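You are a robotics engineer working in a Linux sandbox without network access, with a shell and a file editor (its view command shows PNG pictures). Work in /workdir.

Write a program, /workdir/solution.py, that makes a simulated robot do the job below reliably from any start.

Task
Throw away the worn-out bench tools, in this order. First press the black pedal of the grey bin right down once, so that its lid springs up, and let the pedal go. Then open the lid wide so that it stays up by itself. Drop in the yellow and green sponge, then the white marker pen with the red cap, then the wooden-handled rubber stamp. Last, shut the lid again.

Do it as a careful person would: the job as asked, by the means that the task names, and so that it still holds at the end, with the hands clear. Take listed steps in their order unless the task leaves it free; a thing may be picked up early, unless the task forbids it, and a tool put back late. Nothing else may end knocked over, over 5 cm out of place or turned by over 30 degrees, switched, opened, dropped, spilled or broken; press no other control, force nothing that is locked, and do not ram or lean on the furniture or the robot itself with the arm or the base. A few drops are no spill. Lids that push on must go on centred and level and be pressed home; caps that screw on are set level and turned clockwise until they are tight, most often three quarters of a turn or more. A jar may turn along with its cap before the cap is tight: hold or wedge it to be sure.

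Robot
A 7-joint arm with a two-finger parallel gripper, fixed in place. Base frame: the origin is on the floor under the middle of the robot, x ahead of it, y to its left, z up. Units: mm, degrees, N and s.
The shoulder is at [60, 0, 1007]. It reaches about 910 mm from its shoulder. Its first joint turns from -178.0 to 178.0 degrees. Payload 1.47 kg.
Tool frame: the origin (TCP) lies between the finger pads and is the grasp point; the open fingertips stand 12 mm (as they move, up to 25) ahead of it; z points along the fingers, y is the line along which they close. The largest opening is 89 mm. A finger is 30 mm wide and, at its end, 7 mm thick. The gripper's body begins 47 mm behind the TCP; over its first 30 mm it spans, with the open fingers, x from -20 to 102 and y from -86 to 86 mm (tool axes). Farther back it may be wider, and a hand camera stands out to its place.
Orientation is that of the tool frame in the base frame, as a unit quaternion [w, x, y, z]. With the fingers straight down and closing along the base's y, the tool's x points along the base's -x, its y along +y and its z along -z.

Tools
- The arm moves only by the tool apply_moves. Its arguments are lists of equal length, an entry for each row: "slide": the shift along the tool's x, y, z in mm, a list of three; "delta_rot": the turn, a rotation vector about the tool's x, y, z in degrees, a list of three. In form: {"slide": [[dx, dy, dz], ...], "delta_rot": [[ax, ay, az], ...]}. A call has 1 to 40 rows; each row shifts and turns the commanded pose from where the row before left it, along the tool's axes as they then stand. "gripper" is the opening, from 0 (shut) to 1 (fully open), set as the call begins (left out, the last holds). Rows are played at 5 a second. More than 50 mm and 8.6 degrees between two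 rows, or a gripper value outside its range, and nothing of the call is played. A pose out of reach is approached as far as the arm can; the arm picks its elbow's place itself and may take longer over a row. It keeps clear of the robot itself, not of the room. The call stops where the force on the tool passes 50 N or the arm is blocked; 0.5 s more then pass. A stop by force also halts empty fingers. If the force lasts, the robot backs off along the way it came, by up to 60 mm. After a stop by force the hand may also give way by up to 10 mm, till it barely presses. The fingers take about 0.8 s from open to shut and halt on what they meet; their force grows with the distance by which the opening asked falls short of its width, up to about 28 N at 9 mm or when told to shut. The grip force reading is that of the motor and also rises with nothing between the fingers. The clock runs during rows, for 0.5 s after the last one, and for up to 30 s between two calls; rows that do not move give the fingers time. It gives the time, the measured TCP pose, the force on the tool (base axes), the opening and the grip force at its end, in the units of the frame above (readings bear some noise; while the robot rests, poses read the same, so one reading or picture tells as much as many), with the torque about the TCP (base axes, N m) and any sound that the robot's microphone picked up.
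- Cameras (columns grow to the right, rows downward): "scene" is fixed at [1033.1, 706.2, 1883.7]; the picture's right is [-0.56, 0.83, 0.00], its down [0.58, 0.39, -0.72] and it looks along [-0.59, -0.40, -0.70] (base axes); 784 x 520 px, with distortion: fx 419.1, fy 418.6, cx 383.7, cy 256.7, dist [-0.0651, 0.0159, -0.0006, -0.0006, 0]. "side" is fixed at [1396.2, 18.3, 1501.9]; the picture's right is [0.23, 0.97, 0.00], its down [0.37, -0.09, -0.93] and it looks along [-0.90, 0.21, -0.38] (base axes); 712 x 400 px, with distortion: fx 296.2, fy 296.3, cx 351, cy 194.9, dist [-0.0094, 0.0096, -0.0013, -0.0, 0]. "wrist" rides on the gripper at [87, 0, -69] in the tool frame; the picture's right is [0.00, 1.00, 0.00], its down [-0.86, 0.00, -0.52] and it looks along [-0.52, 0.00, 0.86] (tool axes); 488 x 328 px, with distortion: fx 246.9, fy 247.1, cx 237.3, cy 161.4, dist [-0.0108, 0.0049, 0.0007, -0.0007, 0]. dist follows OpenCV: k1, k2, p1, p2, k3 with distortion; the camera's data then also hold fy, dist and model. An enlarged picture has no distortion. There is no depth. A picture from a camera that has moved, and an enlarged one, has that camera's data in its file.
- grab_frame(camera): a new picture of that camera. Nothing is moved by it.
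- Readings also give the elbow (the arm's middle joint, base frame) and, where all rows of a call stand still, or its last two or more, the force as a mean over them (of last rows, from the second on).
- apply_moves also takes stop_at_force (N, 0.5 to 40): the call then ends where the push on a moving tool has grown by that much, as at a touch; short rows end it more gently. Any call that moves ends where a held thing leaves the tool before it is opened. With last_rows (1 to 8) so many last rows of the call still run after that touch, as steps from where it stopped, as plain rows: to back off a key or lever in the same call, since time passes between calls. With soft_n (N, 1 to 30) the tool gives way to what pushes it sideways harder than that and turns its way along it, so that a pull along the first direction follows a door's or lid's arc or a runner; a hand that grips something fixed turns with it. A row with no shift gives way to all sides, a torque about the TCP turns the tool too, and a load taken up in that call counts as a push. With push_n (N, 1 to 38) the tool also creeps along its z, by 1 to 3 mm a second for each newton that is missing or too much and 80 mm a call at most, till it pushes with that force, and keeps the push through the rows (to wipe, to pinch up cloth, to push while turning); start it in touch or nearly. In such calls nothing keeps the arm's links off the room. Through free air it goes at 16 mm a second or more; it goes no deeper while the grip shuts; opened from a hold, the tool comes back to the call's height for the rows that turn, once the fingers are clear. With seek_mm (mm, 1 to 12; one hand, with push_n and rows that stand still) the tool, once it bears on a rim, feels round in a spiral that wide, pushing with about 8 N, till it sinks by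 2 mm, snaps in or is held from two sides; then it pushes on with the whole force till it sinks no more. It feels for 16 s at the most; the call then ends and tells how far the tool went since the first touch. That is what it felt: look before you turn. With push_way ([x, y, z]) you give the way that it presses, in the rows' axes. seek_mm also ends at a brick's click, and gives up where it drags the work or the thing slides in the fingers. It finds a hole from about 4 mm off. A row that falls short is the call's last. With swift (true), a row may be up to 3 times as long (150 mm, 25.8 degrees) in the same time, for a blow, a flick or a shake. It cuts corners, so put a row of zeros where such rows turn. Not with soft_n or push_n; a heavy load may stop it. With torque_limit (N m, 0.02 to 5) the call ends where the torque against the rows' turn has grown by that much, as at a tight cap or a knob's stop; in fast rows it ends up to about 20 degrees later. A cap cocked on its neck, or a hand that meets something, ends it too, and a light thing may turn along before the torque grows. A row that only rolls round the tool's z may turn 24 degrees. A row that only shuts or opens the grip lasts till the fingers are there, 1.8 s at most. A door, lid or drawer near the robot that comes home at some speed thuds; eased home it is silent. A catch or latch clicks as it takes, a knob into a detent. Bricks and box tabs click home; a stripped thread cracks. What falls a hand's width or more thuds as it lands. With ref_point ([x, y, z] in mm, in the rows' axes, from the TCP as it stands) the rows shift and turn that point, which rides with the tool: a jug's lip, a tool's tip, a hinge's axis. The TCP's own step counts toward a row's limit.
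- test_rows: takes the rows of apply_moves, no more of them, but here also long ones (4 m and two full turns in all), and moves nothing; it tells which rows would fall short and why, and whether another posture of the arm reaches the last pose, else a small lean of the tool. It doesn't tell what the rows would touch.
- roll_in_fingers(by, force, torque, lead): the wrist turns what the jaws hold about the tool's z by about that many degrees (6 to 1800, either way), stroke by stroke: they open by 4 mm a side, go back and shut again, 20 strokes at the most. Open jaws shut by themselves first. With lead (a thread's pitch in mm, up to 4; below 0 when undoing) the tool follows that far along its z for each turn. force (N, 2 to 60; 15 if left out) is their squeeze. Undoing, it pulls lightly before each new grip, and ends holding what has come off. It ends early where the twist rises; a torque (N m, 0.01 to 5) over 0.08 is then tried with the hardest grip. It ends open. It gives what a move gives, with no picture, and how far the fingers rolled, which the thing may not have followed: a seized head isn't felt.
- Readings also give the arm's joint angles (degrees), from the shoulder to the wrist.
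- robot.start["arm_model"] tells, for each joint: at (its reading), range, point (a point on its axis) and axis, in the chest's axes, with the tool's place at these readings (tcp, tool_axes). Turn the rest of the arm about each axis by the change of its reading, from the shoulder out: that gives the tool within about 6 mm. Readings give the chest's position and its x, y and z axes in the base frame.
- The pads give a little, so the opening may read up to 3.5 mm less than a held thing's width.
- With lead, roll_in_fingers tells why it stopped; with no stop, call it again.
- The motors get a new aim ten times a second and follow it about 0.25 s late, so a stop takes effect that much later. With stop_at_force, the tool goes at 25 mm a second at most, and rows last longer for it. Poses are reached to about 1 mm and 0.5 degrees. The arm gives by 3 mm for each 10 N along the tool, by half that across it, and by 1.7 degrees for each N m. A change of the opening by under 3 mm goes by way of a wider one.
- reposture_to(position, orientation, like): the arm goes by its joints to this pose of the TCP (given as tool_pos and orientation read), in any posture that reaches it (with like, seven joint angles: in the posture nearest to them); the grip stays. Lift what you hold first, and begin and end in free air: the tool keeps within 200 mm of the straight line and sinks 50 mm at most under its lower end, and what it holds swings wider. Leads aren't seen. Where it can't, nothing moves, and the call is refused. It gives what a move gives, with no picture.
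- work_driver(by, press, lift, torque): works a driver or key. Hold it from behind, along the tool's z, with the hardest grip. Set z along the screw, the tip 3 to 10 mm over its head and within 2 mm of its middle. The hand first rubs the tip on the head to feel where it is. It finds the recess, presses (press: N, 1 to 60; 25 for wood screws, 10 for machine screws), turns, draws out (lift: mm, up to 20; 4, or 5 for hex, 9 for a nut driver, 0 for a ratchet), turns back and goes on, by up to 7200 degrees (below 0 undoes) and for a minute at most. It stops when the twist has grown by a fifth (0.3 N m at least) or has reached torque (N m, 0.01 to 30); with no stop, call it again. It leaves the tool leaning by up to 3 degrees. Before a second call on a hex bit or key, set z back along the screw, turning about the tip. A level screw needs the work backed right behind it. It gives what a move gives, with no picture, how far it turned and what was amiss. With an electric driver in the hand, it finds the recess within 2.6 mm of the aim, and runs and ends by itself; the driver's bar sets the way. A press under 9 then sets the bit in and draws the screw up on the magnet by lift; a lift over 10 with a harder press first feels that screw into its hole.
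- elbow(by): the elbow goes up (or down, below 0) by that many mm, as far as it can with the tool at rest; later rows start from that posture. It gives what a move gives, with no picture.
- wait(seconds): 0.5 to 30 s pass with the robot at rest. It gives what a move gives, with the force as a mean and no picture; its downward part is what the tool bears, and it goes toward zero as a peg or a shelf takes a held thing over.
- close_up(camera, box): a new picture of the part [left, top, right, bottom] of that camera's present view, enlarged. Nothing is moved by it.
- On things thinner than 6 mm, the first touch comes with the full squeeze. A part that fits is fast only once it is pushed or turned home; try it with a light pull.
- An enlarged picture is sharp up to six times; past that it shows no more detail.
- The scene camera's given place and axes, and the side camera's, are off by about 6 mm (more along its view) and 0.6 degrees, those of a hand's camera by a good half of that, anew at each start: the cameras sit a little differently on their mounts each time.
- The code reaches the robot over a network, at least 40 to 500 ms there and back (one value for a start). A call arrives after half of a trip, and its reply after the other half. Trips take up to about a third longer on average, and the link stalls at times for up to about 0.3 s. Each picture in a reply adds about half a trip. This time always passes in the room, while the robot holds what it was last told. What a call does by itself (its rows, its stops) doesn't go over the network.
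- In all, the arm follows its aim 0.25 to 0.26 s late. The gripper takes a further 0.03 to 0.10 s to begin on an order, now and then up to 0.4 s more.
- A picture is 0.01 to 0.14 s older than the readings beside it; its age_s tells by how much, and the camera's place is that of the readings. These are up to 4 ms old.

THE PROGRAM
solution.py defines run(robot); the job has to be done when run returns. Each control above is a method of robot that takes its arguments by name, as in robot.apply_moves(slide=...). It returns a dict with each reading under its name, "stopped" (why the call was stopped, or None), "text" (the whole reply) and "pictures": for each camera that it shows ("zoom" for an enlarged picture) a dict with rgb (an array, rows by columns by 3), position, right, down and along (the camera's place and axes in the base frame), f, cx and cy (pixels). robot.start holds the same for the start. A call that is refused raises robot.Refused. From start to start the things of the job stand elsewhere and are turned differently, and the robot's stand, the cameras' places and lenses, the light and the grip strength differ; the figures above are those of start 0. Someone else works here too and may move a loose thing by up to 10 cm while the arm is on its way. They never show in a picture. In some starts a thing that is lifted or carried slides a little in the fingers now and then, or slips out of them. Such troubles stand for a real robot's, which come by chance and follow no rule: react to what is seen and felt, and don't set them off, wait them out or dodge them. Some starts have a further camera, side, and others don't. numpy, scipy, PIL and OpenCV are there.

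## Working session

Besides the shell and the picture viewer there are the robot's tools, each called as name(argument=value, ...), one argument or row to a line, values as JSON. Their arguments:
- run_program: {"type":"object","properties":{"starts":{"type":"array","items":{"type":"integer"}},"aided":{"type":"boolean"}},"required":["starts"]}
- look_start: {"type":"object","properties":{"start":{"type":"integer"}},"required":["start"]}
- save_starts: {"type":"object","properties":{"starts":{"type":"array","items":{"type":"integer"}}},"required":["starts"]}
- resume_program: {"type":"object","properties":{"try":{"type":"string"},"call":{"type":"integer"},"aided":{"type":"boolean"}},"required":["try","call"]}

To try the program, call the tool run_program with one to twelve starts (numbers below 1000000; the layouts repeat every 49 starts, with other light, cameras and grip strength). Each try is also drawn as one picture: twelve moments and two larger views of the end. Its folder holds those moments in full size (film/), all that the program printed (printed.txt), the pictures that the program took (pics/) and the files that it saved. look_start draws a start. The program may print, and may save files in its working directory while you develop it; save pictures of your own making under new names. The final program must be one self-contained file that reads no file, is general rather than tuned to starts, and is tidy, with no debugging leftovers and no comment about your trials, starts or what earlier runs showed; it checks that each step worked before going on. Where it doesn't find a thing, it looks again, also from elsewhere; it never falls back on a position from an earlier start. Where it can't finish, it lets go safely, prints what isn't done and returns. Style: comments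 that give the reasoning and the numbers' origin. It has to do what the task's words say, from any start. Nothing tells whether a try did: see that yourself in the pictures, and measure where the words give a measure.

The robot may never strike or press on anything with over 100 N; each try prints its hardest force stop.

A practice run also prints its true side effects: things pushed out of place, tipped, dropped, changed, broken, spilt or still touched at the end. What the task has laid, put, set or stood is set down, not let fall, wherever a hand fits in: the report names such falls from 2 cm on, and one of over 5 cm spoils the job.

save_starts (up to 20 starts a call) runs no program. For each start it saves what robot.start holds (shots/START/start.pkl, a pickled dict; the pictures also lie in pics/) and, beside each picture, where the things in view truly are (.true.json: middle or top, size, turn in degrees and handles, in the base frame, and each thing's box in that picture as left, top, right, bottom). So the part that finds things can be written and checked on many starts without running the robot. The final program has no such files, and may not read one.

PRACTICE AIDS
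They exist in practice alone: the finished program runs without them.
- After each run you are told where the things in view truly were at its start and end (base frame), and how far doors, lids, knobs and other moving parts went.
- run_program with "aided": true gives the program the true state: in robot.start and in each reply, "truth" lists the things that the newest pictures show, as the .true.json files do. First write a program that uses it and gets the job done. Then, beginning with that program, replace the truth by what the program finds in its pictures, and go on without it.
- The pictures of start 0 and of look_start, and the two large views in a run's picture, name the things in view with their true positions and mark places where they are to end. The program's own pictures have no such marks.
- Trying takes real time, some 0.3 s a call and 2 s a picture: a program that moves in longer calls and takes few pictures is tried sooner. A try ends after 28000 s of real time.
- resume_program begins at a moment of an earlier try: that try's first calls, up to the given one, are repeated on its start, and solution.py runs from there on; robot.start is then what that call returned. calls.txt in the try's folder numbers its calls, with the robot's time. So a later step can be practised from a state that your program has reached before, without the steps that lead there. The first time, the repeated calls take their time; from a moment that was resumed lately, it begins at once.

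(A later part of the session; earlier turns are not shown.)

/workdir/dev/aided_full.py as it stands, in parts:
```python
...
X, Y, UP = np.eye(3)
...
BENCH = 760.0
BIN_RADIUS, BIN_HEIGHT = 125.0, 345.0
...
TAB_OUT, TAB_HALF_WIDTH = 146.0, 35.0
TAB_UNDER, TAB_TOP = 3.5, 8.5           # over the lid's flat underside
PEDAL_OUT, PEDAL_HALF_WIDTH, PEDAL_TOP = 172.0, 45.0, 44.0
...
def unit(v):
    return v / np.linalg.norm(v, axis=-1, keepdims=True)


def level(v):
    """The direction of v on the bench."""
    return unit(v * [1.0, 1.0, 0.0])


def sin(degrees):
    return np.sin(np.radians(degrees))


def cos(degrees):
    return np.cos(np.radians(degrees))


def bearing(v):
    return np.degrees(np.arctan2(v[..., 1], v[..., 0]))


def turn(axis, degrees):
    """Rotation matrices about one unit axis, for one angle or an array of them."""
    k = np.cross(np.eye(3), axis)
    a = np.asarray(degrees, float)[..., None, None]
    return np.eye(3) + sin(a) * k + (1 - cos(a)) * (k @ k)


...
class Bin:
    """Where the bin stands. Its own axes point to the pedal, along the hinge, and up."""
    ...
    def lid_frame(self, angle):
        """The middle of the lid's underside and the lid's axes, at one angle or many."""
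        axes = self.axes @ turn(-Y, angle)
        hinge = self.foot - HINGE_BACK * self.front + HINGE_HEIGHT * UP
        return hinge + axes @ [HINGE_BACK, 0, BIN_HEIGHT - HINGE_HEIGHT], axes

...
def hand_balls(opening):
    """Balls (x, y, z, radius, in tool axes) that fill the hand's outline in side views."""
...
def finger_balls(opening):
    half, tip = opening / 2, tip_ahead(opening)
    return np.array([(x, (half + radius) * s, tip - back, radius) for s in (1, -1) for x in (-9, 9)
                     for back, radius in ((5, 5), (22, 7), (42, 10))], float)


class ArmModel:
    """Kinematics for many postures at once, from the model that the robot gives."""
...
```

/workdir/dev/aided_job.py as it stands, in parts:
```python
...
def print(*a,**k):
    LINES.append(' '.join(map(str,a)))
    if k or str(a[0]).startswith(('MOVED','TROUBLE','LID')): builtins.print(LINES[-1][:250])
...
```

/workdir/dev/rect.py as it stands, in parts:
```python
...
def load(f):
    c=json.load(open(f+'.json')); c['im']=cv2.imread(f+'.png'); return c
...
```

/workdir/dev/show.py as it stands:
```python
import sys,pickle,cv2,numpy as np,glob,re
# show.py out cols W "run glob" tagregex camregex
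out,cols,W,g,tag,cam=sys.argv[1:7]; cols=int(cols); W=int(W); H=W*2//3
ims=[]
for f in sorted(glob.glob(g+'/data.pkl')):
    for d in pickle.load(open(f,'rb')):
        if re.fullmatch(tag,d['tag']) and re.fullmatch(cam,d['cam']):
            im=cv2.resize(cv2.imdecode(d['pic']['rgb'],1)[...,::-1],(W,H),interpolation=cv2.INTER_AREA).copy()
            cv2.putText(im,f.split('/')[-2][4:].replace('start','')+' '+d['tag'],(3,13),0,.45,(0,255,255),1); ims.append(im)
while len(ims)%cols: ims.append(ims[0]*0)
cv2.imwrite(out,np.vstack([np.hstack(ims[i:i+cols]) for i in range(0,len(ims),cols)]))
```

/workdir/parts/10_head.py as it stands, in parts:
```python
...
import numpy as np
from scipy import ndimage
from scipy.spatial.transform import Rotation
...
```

View /workdir/dev/m.png

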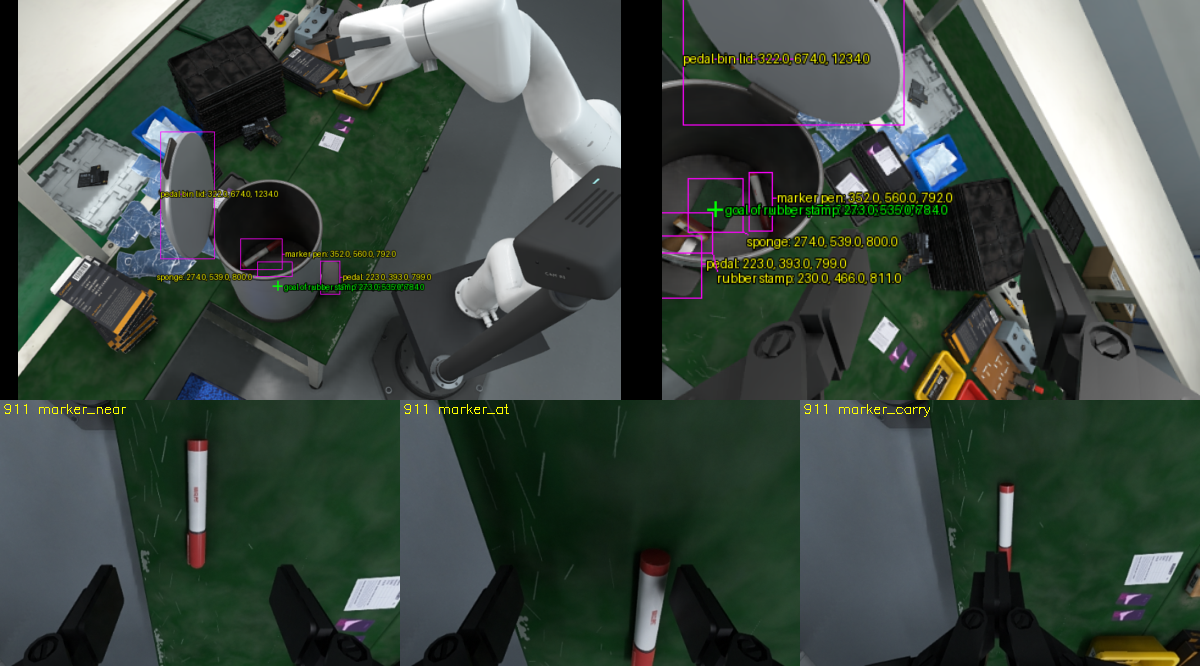

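```bash
cd /workdir && python dev/show.py dev/m.png 6 325 'runs/010_start[67]*' 'bin[1-4]|lid|end' 'wrist'
```

```text
(no output)
```

View /workdir/dev/m.png

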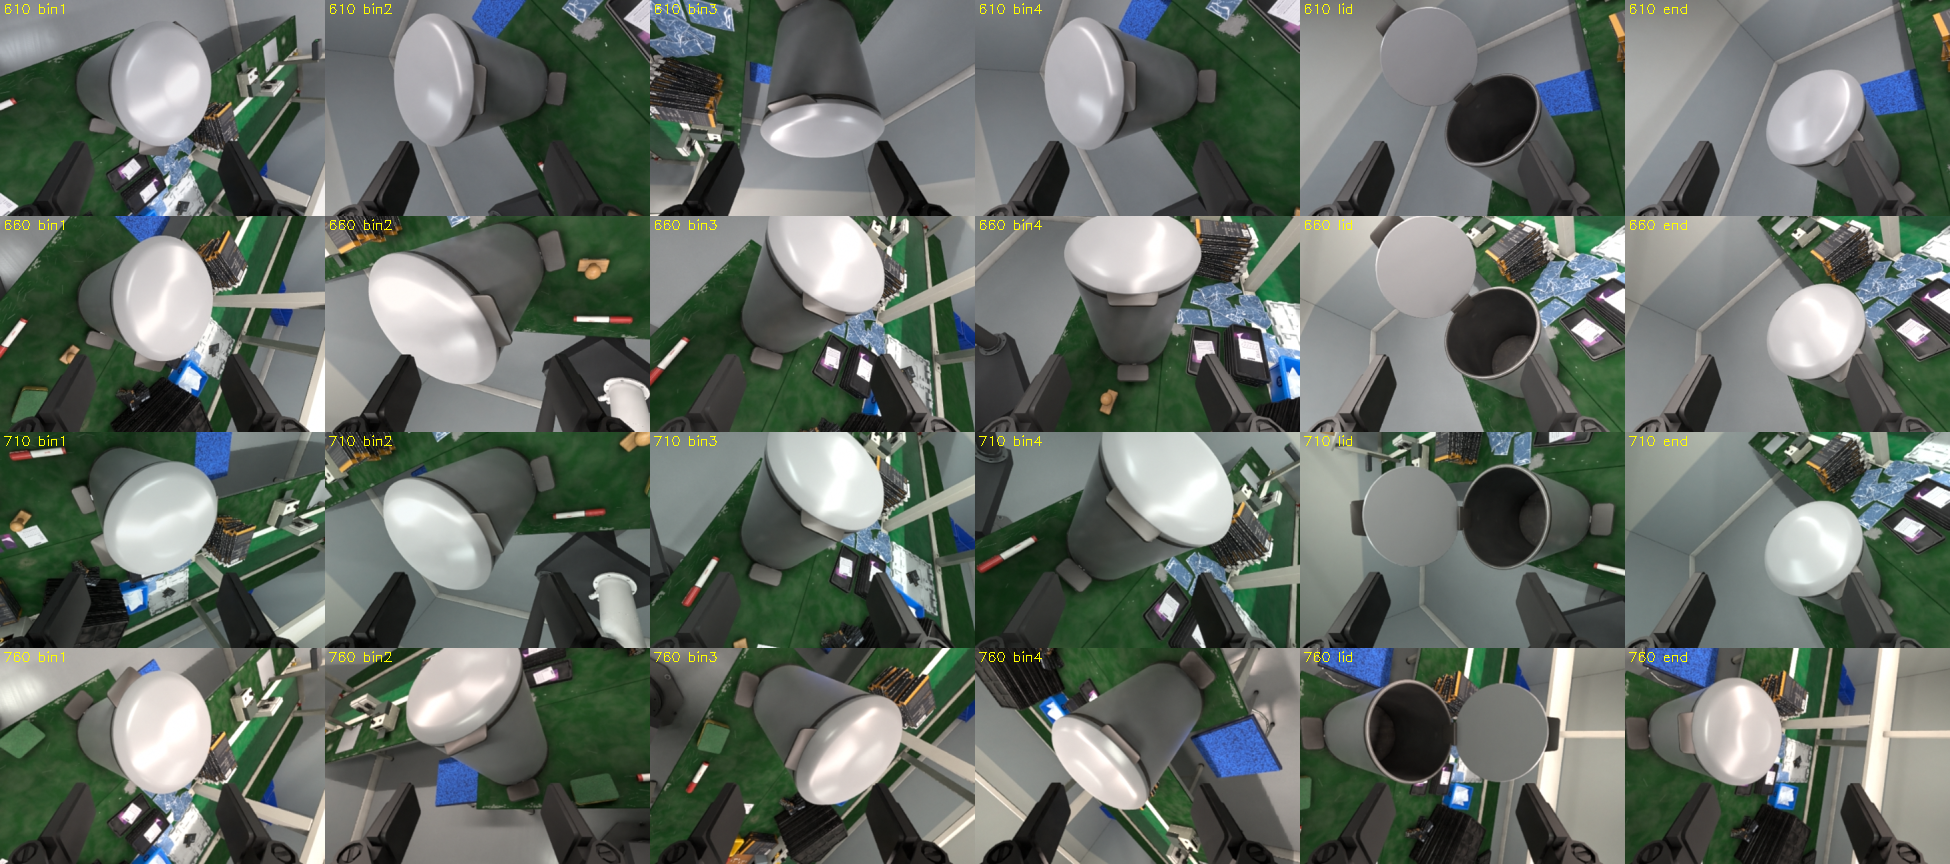

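```bash
cd /workdir && cat > dev/data.py <<'E'
import sys,glob,json,pickle,re,time,numpy as np,cv2
np.set_printoptions(precision=1,suppress=True,linewidth=200)
exec(compile(''.join(open(f).read() for f in sorted(glob.glob('/workdir/parts/[1-7]*.py'))),'parts','exec'))
def shots():
    for n in sorted(int(p.split('/')[-1]) for p in glob.glob('/workdir/shots/*')):
        st=pickle.load(open(f'/workdir/shots/{n}/start.pkl','rb'))
        T={t['name']:t for f in glob.glob(f'/workdir/shots/{n}/pics/*.true.json') for t in json.load(open(f))['things']}
        yield n,st,T
def runs(g='*'):
    for f in sorted(glob.glob(f'/workdir/runs/{g}/data.pkl')):
        D=pickle.load(open(f,'rb'))
        for d in D: d['pic']['rgb']=cv2.imdecode(d['pic']['rgb'],1)
        yield int(f.split('start')[1].split('/')[0]),D
def true_place(t):
    if 'corners' in t:
        C=np.array(t['corners'])[:,:2]; yaw=bearing(max((C[1]-C[0],C[2]-C[1]),key=np.linalg.norm))
    else: yaw=t['yaw']
    return np.array([*t['centre'][:2],yaw,0,0])
def true_bin(T):
    l=T['pedal bin lid']; f=level(np.array(l['handles'][0])-l['pivot']); c=l['pivot']+f*126.2
    return Bin(c[0],c[1],bearing(f))
def montage(ims,cols,out='/workdir/dev/m.png',size=None):
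    size=size or ims[0].shape[1::-1]; ims=[cv2.resize(i,size,interpolation=cv2.INTER_AREA) for i in ims]
    while len(ims)%cols: ims.append(ims[0]*0)
    cv2.imwrite(out,np.vstack([np.hstack(ims[i:i+cols]) for i in range(0,len(ims),cols)])[...,::-1])
E
cat > dev/t.py <<'E'
from data import *
from collections import Counter
C=Counter(); P=[]
for n,st,T in shots():
    for k,c in st['pictures'].items():
        C[k,c['rgb'].shape,c.get('model'),round(c['f']/50)*50,round(c['dist'][0],2)]+=1
    c=st['pictures']['wrist']; P.append([*(np.array(c['position'])-st['tool_pos']),*c['along'],c['f'],c['cx'],c['cy'],*st['tool_pos']])
for k in sorted(C): print(k,C[k])
print(np.min(P,0),np.max(P,0)); print(type(c['position']),st.keys())
E
python dev/t.py
```

```text
('scene', (520, 784, 3), 'radial', 350, np.float64(-0.07)) 3
('scene', (520, 784, 3), 'radial', 400, np.float64(-0.07)) 14
('scene', (520, 784, 3), 'radial', 450, np.float64(-0.07)) 15
('scene', (520, 784, 3), 'radial', 500, np.float64(-0.07)) 13
('scene', (520, 784, 3), 'radial', 550, np.float64(-0.07)) 5
('scene', (520, 784, 3), 'radial', 600, np.float64(-0.07)) 2
('scene', (520, 784, 3), 'radial', 650, np.float64(-0.07)) 4
('side', (400, 712, 3), 'radial', 300, np.float64(-0.01)) 31
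('side', (400, 712, 3), 'radial', 350, np.float64(-0.01)) 17
('side', (400, 712, 3), 'radial', 400, np.float64(-0.01)) 1
('side', (400, 712, 3), 'radial', 450, np.float64(-0.01)) 6
('side', (400, 712, 3), 'radial', 550, np.float64(-0.01)) 1
('wrist', (328, 488, 3), 'radial', 250, np.float64(-0.01)) 56
[ -88.2   -1.7   69.6    0.5   -0.    -0.9  246.9  237.3  161.4  311.7  -63.8 1229.2] [ -85.2    1.5   70.4    0.5    0.    -0.9  246.9  237.3  161.4  428.2  100.4 1229.8]
<class 'numpy.ndarray'> dict_keys(['stopped', 'text', 'time', 'tool_pos', 'orientation', 'contact_force', 'moment', 'grip_width', 'grip_force', 'joint angles', 'elbow', 'chest position', 'chest axes', 'pictures', 'arm_model'])
```

```bash
cd /workdir && cat > parts/60_picture.py <<'E'
# ---------------------------------------------------------------- pictures

def ramp(value, low, high):
    """0 at low, 1 at high, and even in between."""
    return np.clip((value - low) / (high - low), 0, 1)


class Picture:
    """A picture with its camera. Places in it are complex numbers: column + row * 1j."""

    def __init__(self, data, balls, correction):
        """balls: the robot's own, which hide what is behind them. correction: see correct."""
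        self.stated = np.array(data["position"]), np.array([data["right"], data["down"], data["along"]]).T
        self.fx, self.fy, self.centre = data["f"], data.get("fy", data["f"]), data["cx"] + 1j * data["cy"]
        self.distortion = data.get("dist", np.zeros(5))
        self.correct(correction)
        # In logarithms, the exposure is the same offset everywhere; the 15 quiets the grain of dark parts.
        red, green, blue = np.moveaxis(np.log(cv2.GaussianBlur(np.float32(data["rgb"]), (0, 0), 0.8) + 15), -1, 0)
        self.light, self.redness, self.blueness = (red + green + blue) / 3, red - green, blue - green
        self.shape = green.shape
        # A squared gradient tells an edge's direction whichever of its sides is the lighter.
        slopes = [cv2.Sobel(c, -1, 1, 0) / 8 + 1j * cv2.Sobel(c, -1, 0, 1) / 8
                  for c in (self.light, self.redness, self.blueness)]
        self.edges = sum(slope ** 2 for slope in slopes)
        self.lines = self.edges / (sum(abs(slope) ** 2 for slope in slopes) + 0.04 ** 2)
        self.seen = np.ones(self.shape, np.float32)
        for ball, spot in zip(balls, self.project(balls[:, :3])):
            depth = (ball[:3] - self.position) @ self.axes[:, 2]
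            if depth > ball[3] + 15:
                radius = self.fx * (ball[3] + 7) / depth
                cv2.circle(self.seen, (int(spot.real), int(spot.imag)), int(radius), 0, -1)

    def correct(self, correction):
        """Shifts (mm) and turns (degrees) the camera from its stated place, in its own axes."""
        position, axes = self.stated
        self.position = position + axes @ correction[:3]
        self.axes = axes @ Rotation.from_rotvec(correction[3:], degrees=True).as_matrix()

    def project(self, points):
        """Where points show; far outside the picture if they are beside or behind the camera."""
        x, y, z = np.moveaxis((points - self.position) @ self.axes, -1, 0)
        ahead = z > np.hypot(x, y) / 2
        x, y = x / np.where(ahead, z, np.inf), y / np.where(ahead, z, np.inf)
        k1, k2, p1, p2, k3 = self.distortion
        r2 = x * x + y * y
        gain = 1 + r2 * (k1 + r2 * (k2 + r2 * k3)) + 2 * (p1 * y + p2 * x)
        spots = self.centre + self.fx * (x * gain + p2 * r2) + 1j * self.fy * (y * gain + p1 * r2)
        return np.where(ahead, spots, -9000 - 9000j)

    def sample(self, layer, spots):
        return ndimage.map_coordinates(layer, [spots.imag, spots.real], order=1)

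    def trace(self, points, tangents):
        """Where bits of an edge show, and their normals in the picture."""
        spots = self.project(points)
        return spots, np.exp(1j * np.angle(self.project(points + tangents) - spots)) * 1j

    def support(self, points, tangents):
        """For bits of an edge: up to 1 where the picture has such an edge, 0 on average where it hasn't."""
        spots, normals = self.trace(points, tangents)
        return (self.sample(self.lines * self.seen, spots) / normals ** 2).real

    def scale(self, point):
        """Pixels for a millimetre at that point."""
        return self.fx / np.linalg.norm(point - self.position, axis=-1)


E
cat > parts/65_binsight.py <<'E'
# ---------------------------------------------------------------- seeing the bin
# An outline is (points, tangents): bits of the edges that a camera should see.

DOME = np.array([(125, 0), (125, 8), (121, 15), (113, 21), (100, 27), (75, 34), (40, 39), (0, 41)], float)


def body_outline(feet, eye, shut):
    """The foot, the two sides and the top of bins that stand at feet [..., 3], as seen from eye."""
    feet = feet[..., None, :]
    distance = np.linalg.norm((eye - feet)[..., :2], axis=-1)
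    facing = np.degrees(np.arccos(np.minimum(BIN_RADIUS / distance, 1)))
    heights = np.linspace(30, BIN_HEIGHT - 30, 10)
    shares = np.r_[np.linspace(-0.9, 0.9, 16), np.repeat([-1, 1], 10), np.zeros(36)]
    angles = bearing(eye - feet) + facing * shares + np.r_[np.zeros(36), np.arange(5, 360, 10)]
    out = np.stack([cos(angles), sin(angles), 0 * angles], -1)
    # The wall is 3 mm slimmer than the rings at its foot and rim; the mouth is 8 mm slimmer.
    radii = np.r_[np.zeros(16), np.full(20, -3), np.full(36, 0 if shut else -8)] + BIN_RADIUS
    points = feet + out * radii[:, None] + UP * np.r_[np.zeros(16), heights, heights, np.full(36, BIN_HEIGHT)][:, None]
    tangents = np.cross(UP, out)
    tangents[..., 16:36, :] = UP
    if shut:
        # Of the dome's profile, the point that stands out most across the line of sight makes the outline.
        out, sight = out[..., 36:, :], eye - points[..., 36:, :]
        across = np.stack([np.maximum(sight[..., 2], 1), -(sight * out).sum(-1)], -1)
        radius, height = np.moveaxis(DOME[(across @ DOME.T).argmax(-1)], -1, 0)
        points[..., 36:, :] += out * (radius - BIN_RADIUS)[..., None] + UP * height[..., None]
    return points, tangents


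def ledge(near, far, half_width, height):
    """The front edge and the two side edges of the pedal or the tab."""
    front = [(far, y, height) for y in np.linspace(-0.7, 0.7, 6) * half_width]
    sides = [(x, s * half_width, height) for s in (1, -1) for x in np.linspace(near, far - 0.3 * (far - near), 5)]
    return np.array(front + sides), np.array([Y] * len(front) + [X] * len(sides))


def parts_outline(pedal_bin, angle):
    """The pedal and the tab, and the edge of a lid that is up: they tell which way the bin faces."""
    middle, axes = pedal_bin.lid_frame(angle)
    pedal = ledge(BIN_RADIUS + 12, PEDAL_OUT, PEDAL_HALF_WIDTH, PEDAL_TOP - 4)
    lid = ledge(BIN_RADIUS + 2, TAB_OUT, TAB_HALF_WIDTH, TAB_TOP - 2)
    if angle:
        out = turn(UP, np.arange(5, 360, 10)) @ X
        lid = np.concatenate([lid, [BIN_RADIUS * out, np.cross(UP, out)]], 1)
    return (np.vstack([pedal_bin.foot + pedal[0] @ pedal_bin.axes.T, middle + lid[0] @ axes.T]),
            np.vstack([pedal[1] @ pedal_bin.axes.T, lid[1] @ axes.T]))


def unhidden(pedal_bin, angle, eye, points):
    """Which points the bin itself doesn't hide from the eye."""
    steps = np.minimum(np.arange(8, 450, 6), np.linalg.norm(eye - points, axis=-1)[:, None])
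    rays = points[:, None] + steps[..., None] * unit(eye - points)[:, None]
    return pedal_bin.distance(rays, angle).min(-1) > -1


def bin_scores(picture, feet, shut):
    """How much the picture looks like a bin at each of these feet: the outline, round something grey."""
    points, tangents = body_outline(feet, picture.position, shut)
    inside = picture.project(0.75 * points + 0.25 * points.mean(-2, keepdims=True))
    coloured = ramp(np.hypot(picture.redness, picture.blueness), 0.2, 0.4) * picture.seen
    return (picture.support(points, tangents) - picture.sample(coloured, inside)).mean(-1)


def grid(middle, reach, step):
    """Points on the bench round the middle."""
    x, y = np.mgrid[-reach:reach + 1:step, -reach:reach + 1:step].reshape(2, -1)
    return np.column_stack([middle[0] + x, middle[1] + y, BENCH + 0 * x])[np.hypot(x, y) <= reach]


E
cat > dev/t.py <<'E'
from data import *
ims=[]
for n,st,T in shots():
    B=true_bin(T); M=ArmModel(st); _,at,r=M.balls(np.array(st['joint angles']),np.vstack([hand_balls(89),finger_balls(89)]))
    balls=np.c_[at,r]; feet=grid(M.shoulder,900,10); line=f'{n:3d}'
    for k in ('scene','side','wrist'):
        t=time.time(); p=Picture(st['pictures'][k],balls,np.zeros(6)); s=bin_scores(p,feet,True); d=np.linalg.norm(feet-B.foot,axis=1)
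        line+=f' | {k} err {d[s.argmax()]:4.0f} true {s[d<50].max():.2f} other {s[d>80].max():.2f}'
        if n in(0,1,2):
            im=st['pictures'][k]['rgb'].copy(); im[p.seen==0]//=2; im[p.seen==0,0]+=80
            for z in p.project(body_outline(B.foot,p.position,True)[0]): cv2.circle(im,(int(z.real),int(z.imag)),1,(255,0,0),-1)
            ims.append(im)
    print(line,f'{time.time()-t:.1f}s')
montage(ims,3,size=(540,360))
E
OMP_NUM_THREADS=1 python dev/t.py
```

```text
  0 | scene err   11 true 0.75 other 0.28 | side err   34 true 0.81 other 0.26 | wrist err    4 true 0.23 other 0.10 1.6s
  1 | scene err   15 true 0.66 other 0.25 | side err    7 true 0.75 other 0.29 | wrist err    7 true 0.32 other 0.17 1.6s
  2 | scene err   14 true 0.70 other 0.30 | side err   15 true 0.78 other 0.21 | wrist err   21 true 0.32 other 0.14 1.6s
  3 | scene err    8 true 0.69 other 0.20 | side err   35 true 0.78 other 0.20 | wrist err  705 true 0.08 other 0.16 1.5s
  4 | scene err    8 true 0.51 other 0.31 | side err   29 true 0.73 other 0.23 | wrist err    7 true 0.32 other 0.15 1.5s
  5 | scene err    9 true 0.71 other 0.32 | side err   25 true 0.79 other 0.29 | wrist err    8 true 0.21 other 0.16 1.5s
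  6 | scene err   15 true 0.72 other 0.26 | side err   16 true 0.84 other 0.36 | wrist err    6 true 0.34 other 0.12 1.5s
  7 | scene err   18 true 0.81 other 0.26 | side err    5 true 0.70 other 0.26 | wrist err    5 true 0.23 other 0.13 1.6s
  8 | scene err    5 true 0.84 other 0.29 | side err   27 true 0.74 other 0.62 | wrist err    5 true 0.38 other 0.14 1.3s
  9 | scene err   10 true 0.73 other 0.25 | side err    1 true 0.76 other 0.16 | wrist err    1 true 0.35 other 0.19 1.5s
 10 | scene err   10 true 0.70 other 0.29 | side err   13 true 0.71 other 0.21 | wrist err   10 true 0.25 other 0.15 1.4s
 11 | scene err   16 true 0.82 other 0.24 | side err   25 true 0.79 other 0.23 | wrist err    7 true 0.41 other 0.14 1.6s
 12 | scene err   12 true 0.67 other 0.28 | side err   40 true 0.83 other 0.44 | wrist err  632 true 0.00 other 0.18 1.6s
 13 | scene err    7 true 0.64 other 0.20 | side err   79 true 0.47 other 0.66 | wrist err   21 true 0.32 other 0.17 1.6s
 14 | scene err   18 true 0.75 other 0.23 | side err   61 true 0.73 other 0.42 | wrist err  556 true 0.01 other 0.22 2.0s
 15 | scene err    7 true 0.71 other 0.31 | side err   38 true 0.78 other 0.31 | wrist err  566 true 0.20 other 0.28 1.3s
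 16 | scene err   38 true 0.70 other 0.19 | side err   30 true 0.80 other 0.30 | wrist err    5 true 0.55 other 0.13 1.4s
 17 | scene err   10 true 0.76 other 0.33 | side err   46 true 0.84 other 0.26 | wrist err   18 true 0.29 other 0.28 1.7s
 18 | scene err    9 true 0.66 other 0.25 | side err   36 true 0.74 other 0.31 | wrist err  710 true 0.12 other 0.16 1.5s
 19 | scene err   41 true 0.70 other 0.30 | side err   33 true 0.74 other 0.35 | wrist err   14 true 0.29 other 0.18 1.6s
 20 | scene err   16 true 0.75 other 0.18 | side err    9 true 0.73 other 0.21 | wrist err   10 true 0.26 other 0.16 1.8s
 21 | scene err   14 true 0.71 other 0.28 | side err   35 true 0.77 other 0.22 | wrist err   14 true 0.21 other 0.20 1.7s
 22 | scene err    5 true 0.55 other 0.28 | side err    6 true 0.75 other 0.22 | wrist err   18 true 0.22 other 0.16 1.6s
 23 | scene err   13 true 0.81 other 0.36 | side err   22 true 0.67 other 0.21 | wrist err  540 true 0.03 other 0.12 1.4s
 24 | scene err   27 true 0.64 other 0.26 | side err    2 true 0.73 other 0.27 | wrist err  502 true 0.05 other 0.17 1.4s
 25 | scene err   13 true 0.78 other 0.29 | side err   13 true 0.82 other 0.21 | wrist err   15 true 0.25 other 0.15 1.4s
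 26 | scene err   11 true 0.79 other 0.19 | side err   26 true 0.75 other 0.24 | wrist err  339 true 0.18 other 0.19 1.3s
 27 | scene err    9 true 0.82 other 0.26 | side err   18 true 0.80 other 0.28 | wrist err    7 true 0.13 other 0.12 1.6s
 28 | scene err   20 true 0.79 other 0.23 | side err    6 true 0.83 other 0.30 | wrist err  563 true 0.05 other 0.18 1.7s
 29 | scene err   18 true 0.60 other 0.23 | side err   51 true 0.68 other 0.56 | wrist err   28 true 0.15 other 0.13 1.6s
 30 | scene err   12 true 0.66 other 0.23 | side err   17 true 0.72 other 0.28 | wrist err   18 true 0.22 other 0.14 1.5s
 31 | scene err    7 true 0.59 other 0.18 | side err   26 true 0.77 other 0.29 | wrist err   25 true 0.15 other 0.15 1.7s
 32 | scene err   10 true 0.77 other 0.25 | side err    8 true 0.71 other 0.23 | wrist err  680 true 0.09 other 0.16 1.6s
 33 | scene err   13 true 0.75 other 0.21 | side err   27 true 0.76 other 0.25 | wrist err   20 true 0.24 other 0.19 1.5s
 34 | scene err   35 true 0.66 other 0.29 | side err   41 true 0.79 other 0.35 | wrist err   12 true 0.26 other 0.15 1.6s
 35 | scene err   30 true 0.75 other 0.24 | side err   16 true 0.81 other 0.30 | wrist err  509 true 0.14 other 0.32 1.5s
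 49 | scene err   25 true 0.73 other 0.22 | side err    4 true 0.70 other 0.23 | wrist err   17 true 0.23 other 0.19 2.0s
 50 | scene err    7 true 0.77 other 0.24 | side err   37 true 0.78 other 0.23 | wrist err    6 true 0.30 other 0.18 1.8s
 51 | scene err    9 true 0.88 other 0.22 | side err    5 true 0.76 other 0.30 | wrist err    7 true 0.32 other 0.14 1.7s
 54 | scene err   15 true 0.81 other 0.37 | side err   17 true 0.76 other 0.20 | wrist err   17 true 0.19 other 0.16 1.7s
 58 | scene err    0 true 0.73 other 0.28 | side err   14 true 0.81 other 0.23 | wrist err   10 true 0.43 other 0.14 1.8s
 59 | scene err    9 true 0.68 other 0.24 | side err   11 true 0.69 other 0.21 | wrist err   10 true 0.25 other 0.14 1.8s
 60 | scene err   30 true 0.77 other 0.27 | side err    3 true 0.63 other 0.26 | wrist err   12 true 0.44 other 0.15 1.7s
 61 | scene err   22 true 0.64 other 0.30 | side err   20 true 0.78 other 0.29 | wrist err  612 true 0.00 other 0.23 1.6s
 62 | scene err   17 true 0.50 other 0.24 | side err   10 true 0.74 other 0.25 | wrist err    3 true 0.35 other 0.17 1.4s
 63 | scene err   18 true 0.58 other 0.26 | side err   47 true 0.75 other 0.23 | wrist err  586 true 0.03 other 0.12 1.5s
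 64 | scene err   14 true 0.69 other 0.32 | side err   62 true 0.63 other 0.56 | wrist err  575 true 0.20 other 0.21 1.6s
 65 | scene err   19 true 0.81 other 0.25 | side err   44 true 0.83 other 0.36 | wrist err    5 true 0.39 other 0.16 1.6s
 66 | scene err   10 true 0.82 other 0.28 | side err   59 true 0.77 other 0.33 | wrist err    5 true 0.32 other 0.26 1.7s
 67 | scene err   25 true 0.65 other 0.26 | side err    5 true 0.75 other 0.26 | wrist err  708 true 0.11 other 0.16 1.7s
 68 | scene err    8 true 0.69 other 0.23 | side err    5 true 0.69 other 0.26 | wrist err    5 true 0.30 other 0.17 1.4s
 69 | scene err   18 true 0.67 other 0.25 | side err   31 true 0.74 other 0.26 | wrist err   10 true 0.30 other 0.18 1.5s
 70 | scene err   10 true 0.71 other 0.31 | side err   19 true 0.71 other 0.24 | wrist err   36 true 0.20 other 0.15 1.6s
 71 | scene err    5 true 0.86 other 0.25 | side err    5 true 0.78 other 0.31 | wrist err   27 true 0.20 other 0.15 1.7s
 72 | scene err   20 true 0.85 other 0.20 | side err    2 true 0.75 other 0.20 | wrist err  601 true 0.04 other 0.09 1.5s
 73 | scene err    8 true 0.73 other 0.33 | side err    2 true 0.76 other 0.25 | wrist err  502 true 0.06 other 0.26 1.6s
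```

View /workdir/dev/m.png

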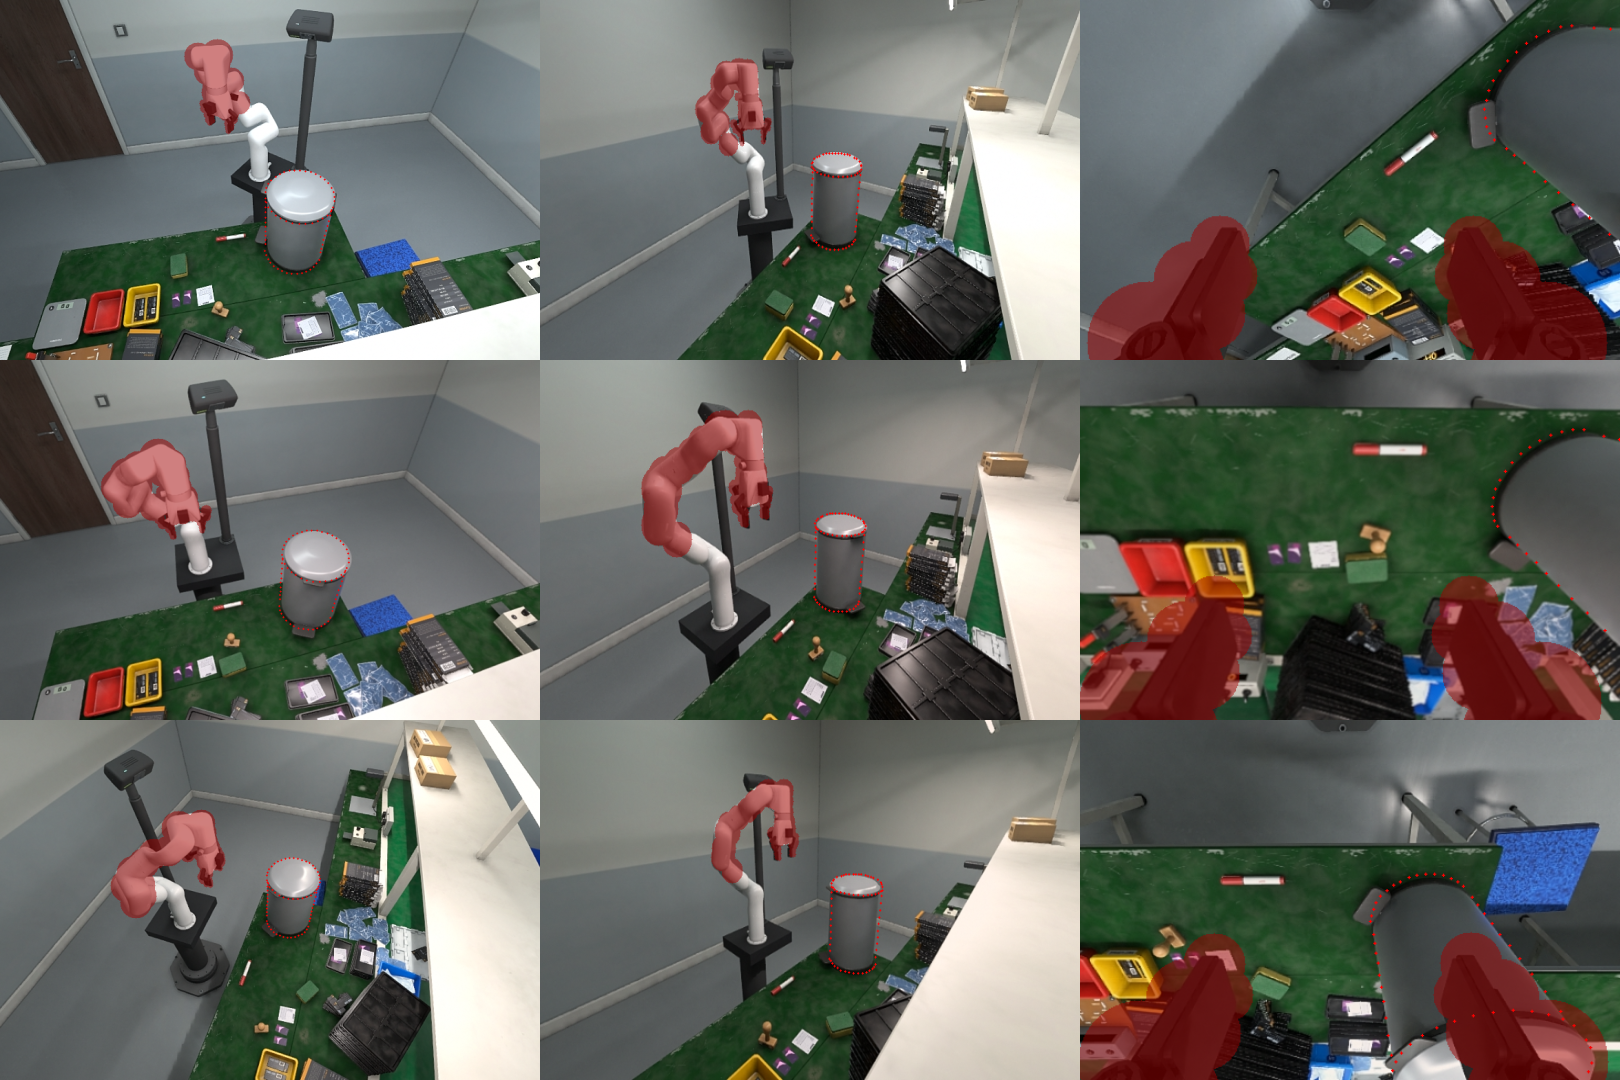

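```bash
cd /workdir && cat >> parts/65_binsight.py <<'E'
def search_bin(picture, middle, reach, shut=True):
    """The likeliest foot of the bin near the middle, and its score."""
    for step in (10, 2):
        feet = grid(middle, reach, step)
        scores = bin_scores(picture, feet, shut)
        middle, reach = feet[scores.argmax()], 14
    return middle, scores.max()


def parts_score(pictures, pedal_bin, angle):
    """The number of bits of the pedal, the tab and the raised lid that the pictures bear out."""
    points, tangents = parts_outline(pedal_bin, angle)
    return sum(picture.support(points, tangents) @ unhidden(pedal_bin, angle, picture.position, points)
               for picture in pictures)


def fit_bin(pictures, pedal_bin, correction, with_parts):
    """Fits the shut bin to pictures of the wrist camera, and with it that camera's seat on its mount.

    The two can be told apart as the hand is turned differently for each picture.
    """
    # The mount is stated to be off by a good 3 mm and 0.3 degrees. The bin is as good as free.
    expected, spread = np.r_[pedal_bin.place, np.zeros(6)], np.array([100, 100, 20, 3, 3, 4, 0.3, 0.3, 0.3])
    values = np.r_[pedal_bin.place, correction]
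    for reach in (5, 4, 3, 2, 2):
        pedal_bin, matches = Bin(*values[:3]), []
        for picture in pictures:
            picture.correct(values[3:])
            points, tangents = np.concatenate([body_outline(pedal_bin.foot, picture.position, True)]
                                              + [parts_outline(pedal_bin, 0)] * with_parts, 1)
            spots, normals = picture.trace(points, tangents)
            # Each bit is matched with the strongest edge of its direction within about reach pixels.
            offsets = np.arange(-2 * reach, 2 * reach + 0.1, 0.25)
            edges = picture.sample(picture.edges, spots[:, None] + normals[:, None] * offsets)
            strength = (edges / normals[:, None] ** 2).real * np.exp(-(offsets / reach) ** 2 / 2)
            spots = spots + normals * offsets[strength.argmax(-1)]
            trust = ramp((picture.sample(picture.lines * picture.seen, spots) / normals ** 2).real, 0.1, 0.8)
            trust *= unhidden(pedal_bin, 0, picture.position, points)
            matches.append((picture, (points - pedal_bin.foot) @ pedal_bin.axes, spots, normals, trust))

        def misfit(trial):
            moved, errors = Bin(*trial[:3]), [(trial - expected) / spread]
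            for picture, points, spots, normals, trust in matches:
                picture.correct(trial[3:])
                off = ((picture.project(moved.foot + points @ moved.axes.T) - spots) / normals).real
                errors.append(trust * off / np.sqrt(1 + (2 * off / reach) ** 2))    # wrong matches count little
            return np.concatenate(errors)

        values = optimize.least_squares(misfit, values, x_scale=np.minimum(spread, 3), max_nfev=20).x
    misfit(values)
    return Bin(*values[:3]), values[3:]


E
sed -i 's/^from scipy import ndimage/from scipy import ndimage, optimize/' parts/10_head.py
cat >> dev/data.py <<'E'
MODEL=None
def mkpic(d,corr=np.zeros(6)):
    global MODEL
    if MODEL is None: MODEL=ArmModel(pickle.load(open('/workdir/shots/0/start.pkl','rb')))
    on=np.vstack([hand_balls(d['width']),finger_balls(d['width'])])
    _,at,r=MODEL.balls(np.array(d['read']['joint angles']),on)
    return Picture(d['pic'],np.c_[at,r],corr)
def wrap(a,m=360): return (a+m/2)%m-m/2
E
cat > dev/t.py <<'E'
from data import *
ims=[]; rng=np.random.default_rng(0); CORR={}
for n,D in runs():
    B=true_bin(D[0]['truth']); ds=[d for d in D if re.fullmatch('bin[1-3]',d['tag'])]; P=[mkpic(d) for d in ds]; t=time.time()
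    foot,s=search_bin(P[0],B.foot+rng.normal(0,15,3),130)
    b,c=fit_bin(P[:1],Bin(*foot[:2],0),np.zeros(6),False); e1=(b.foot-B.foot)[:2]
    yaws=np.arange(0,360,2); sc=np.array([parts_score(P[:1],Bin(*b.foot[:2],y),0) for y in yaws]); dy=abs(wrap(yaws-B.place[2]))
    b,c=fit_bin(P,Bin(*b.foot[:2],yaws[sc.argmax()]),np.zeros(6),True); CORR[n]=c
    print(f'{n:4d} s{s:.2f}',(foot-B.foot)[:2],e1,f'yaw {dy[sc.argmax()]:.0f} {sc[dy<6].max():.0f}/{sc[dy>12].max():.0f}',len(P),wrap(b.place-B.place),np.round(c[:3],1),np.round(c[3:]*10),f'{time.time()-t:.1f}s')
    if n in(610,660,710):
      for d,p in zip(ds,P):
        im=cv2.resize(d['pic']['rgb'],None,fx=2,fy=2,interpolation=cv2.INTER_CUBIC)
        pts=np.vstack([body_outline(b.foot,p.position,True)[0],parts_outline(b,0)[0]]); pts=pts[unhidden(b,0,p.position,pts)]
        for z in p.project(pts)*2+1+1j: cv2.circle(im,(int(z.real),int(z.imag)),2,(255,0,0),-1)
        ims.append(im)
montage(ims[:6],3,size=(640,430)); pickle.dump(CORR,open('dev/corr.pkl','wb'))
E
OMP_NUM_THREADS=1 python dev/t.py
```

```text
   2 s0.77 [ 1.9 -2. ] [-0.2 -0.4] yaw 1 18/10 2 [ 6.1  4.3 -0.3] [ 3.2 -2.1  6.2] [5. 0. 3.] 0.6s
  52 s0.57 [-4.4  6. ] [-2.1  5. ] yaw 1 22/6 2 [ 0.1 12.6 -0.3] [-0.2 -1.9 14.9] [-2. -1.  3.] 0.7s
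  53 s0.84 [-2.4  0.2] [-2.6 -1.3] yaw 1 20/5 2 [-0.7  5.4 -0.4] [ 2.4 -1.4  4.7] [4. 2. 1.] 0.7s
  55 s0.69 [1.  4.7] [-2.5  1.6] yaw 1 22/6 2 [ 1.3  7.5 -0.6] [ 1.9 -3.1 10.3] [2. 3. 2.] 0.7s
  56 s0.82 [-2.9  0.7] [-5.  1.] yaw 1 18/6 2 [-1.1  7.  -0.6] [2.  0.7 4.2] [-0.  3.  2.] 0.7s
  57 s0.60 [1.  5.8] [-3.4  3.2] yaw 1 15/6 2 [ 4.7  4.6 -0.4] [-0.   0.8 10.7] [1. 1. 2.] 0.7s
 107 s0.79 [ 0.2 -2.4] [ 1.7 -2.5] yaw 1 25/6 2 [ 5.1  1.1 -0.8] [ 3.3  0.5 -0.3] [5. 2. 0.] 0.6s
 157 s0.84 [4.5 4. ] [4.2 1.9] yaw 2 17/7 2 [-2.1  5.3 -0.8] [ 0.1 -4.4 -1.5] [4. 4. 2.] 0.8s
 207 s0.81 [ 7.6 -2.6] [ 5.7 -1.3] yaw 1 28/6 2 [ 6.6  3.1 -0.6] [ 2.7 -1.6 -0.6] [3. 1. 1.] 0.6s
 257 s0.82 [-1.8  3.1] [-1.7  0.9] yaw 2 18/6 2 [-5.   2.8 -1.3] [-0.1 -2.4 -1.6] [1. 1. 1.] 0.8s
 308 s0.83 [2.9 2.9] [2.2 0.6] yaw 2 23/7 2 [-2.2  2.9 -0.9] [ 0.4 -2.2  2.4] [5. 2. 0.] 0.8s
 358 s0.74 [0.1 3.2] [-1.8  2.9] yaw 1 21/5 2 [-0.8  4.8  0.2] [-1.3 -0.6  7.6] [ 4. -1.  1.] 0.7s
 409 s0.75 [2.2 0.1] [ 3.4 -2. ] yaw 1 14/6 2 [6.4 3.4 0.5] [2.6 0.6 3.6] [-3.  1. -2.] 0.8s
 459 s0.73 [-1.6  3.1] [-0.3 -0.8] yaw 0 15/6 2 [-0.9 -3.9 -0.2] [  2.6   0.8 -11. ] [-4.  3.  2.] 0.8s
 509 s0.75 [ 0.2 -4.3] [-1.4 -3.3] yaw 0 22/6 2 [ 4.3 -1.  -0.9] [ 1.4 -4.   4.6] [2. 2. 3.] 0.8s
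 559 s0.87 [1.3 1.9] [-0.1  0.4] yaw 3 16/5 2 [-0.3  6.4 -1.1] [ 1.  -3.1  2.7] [ 2. -0.  1.] 0.8s
 610 s0.80 [-1.  -2.3] [ 2.  -1.2] yaw 1 23/6 3 [-1.6  4.3 -0.1] [ 1.4 -2.9  4.8] [2. 2. 2.] 0.7s
 660 s0.77 [-0.1  1.9] [-1.9  0.5] yaw 1 22/7 3 [-1.5  3.8 -0.4] [ 0.9 -0.4  4.8] [ 4. -2.  2.] 0.7s
 710 s0.78 [ 0.7 -2.1] [-0.9 -2.9] yaw 0 23/5 3 [-2.7  3.  -0.6] [ 4.4 -1.6  6.5] [ 3. -1.  1.] 0.8s
 760 s0.76 [0.4 2.2] [1.3 1.7] yaw 0 17/6 3 [0.9 5.  0.1] [-2.6 -3.8  3.1] [-1.  8. -3.] 0.9s
 811 s0.77 [-0.5 -1.5] [-2.6 -2.1] yaw 1 15/6 3 [-0.2  3.3  0.2] [-0.3  1.3  4.3] [ 1.  6. -1.] 0.9s
 861 s0.73 [2.6 6.9] [2.1 3. ] yaw 2 24/10 3 [ 1.3  3.9 -0.1] [-2.2  0.5  3.2] [ 2. -1. -0.] 0.9s
 911 s0.74 [1.8 3.8] [0.8 2.6] yaw 0 23/8 3 [-0.8  2.2  0.3] [-3.3  2.2 -0.2] [5. 1. 2.] 0.9s
 961 s0.65 [-1.1  2.8] [-1.3  2.3] yaw 0 21/4 3 [-3.4  5.5 -1.5] [-0.5  2.1  7. ] [ 4. -1.  2.] 0.9s
```

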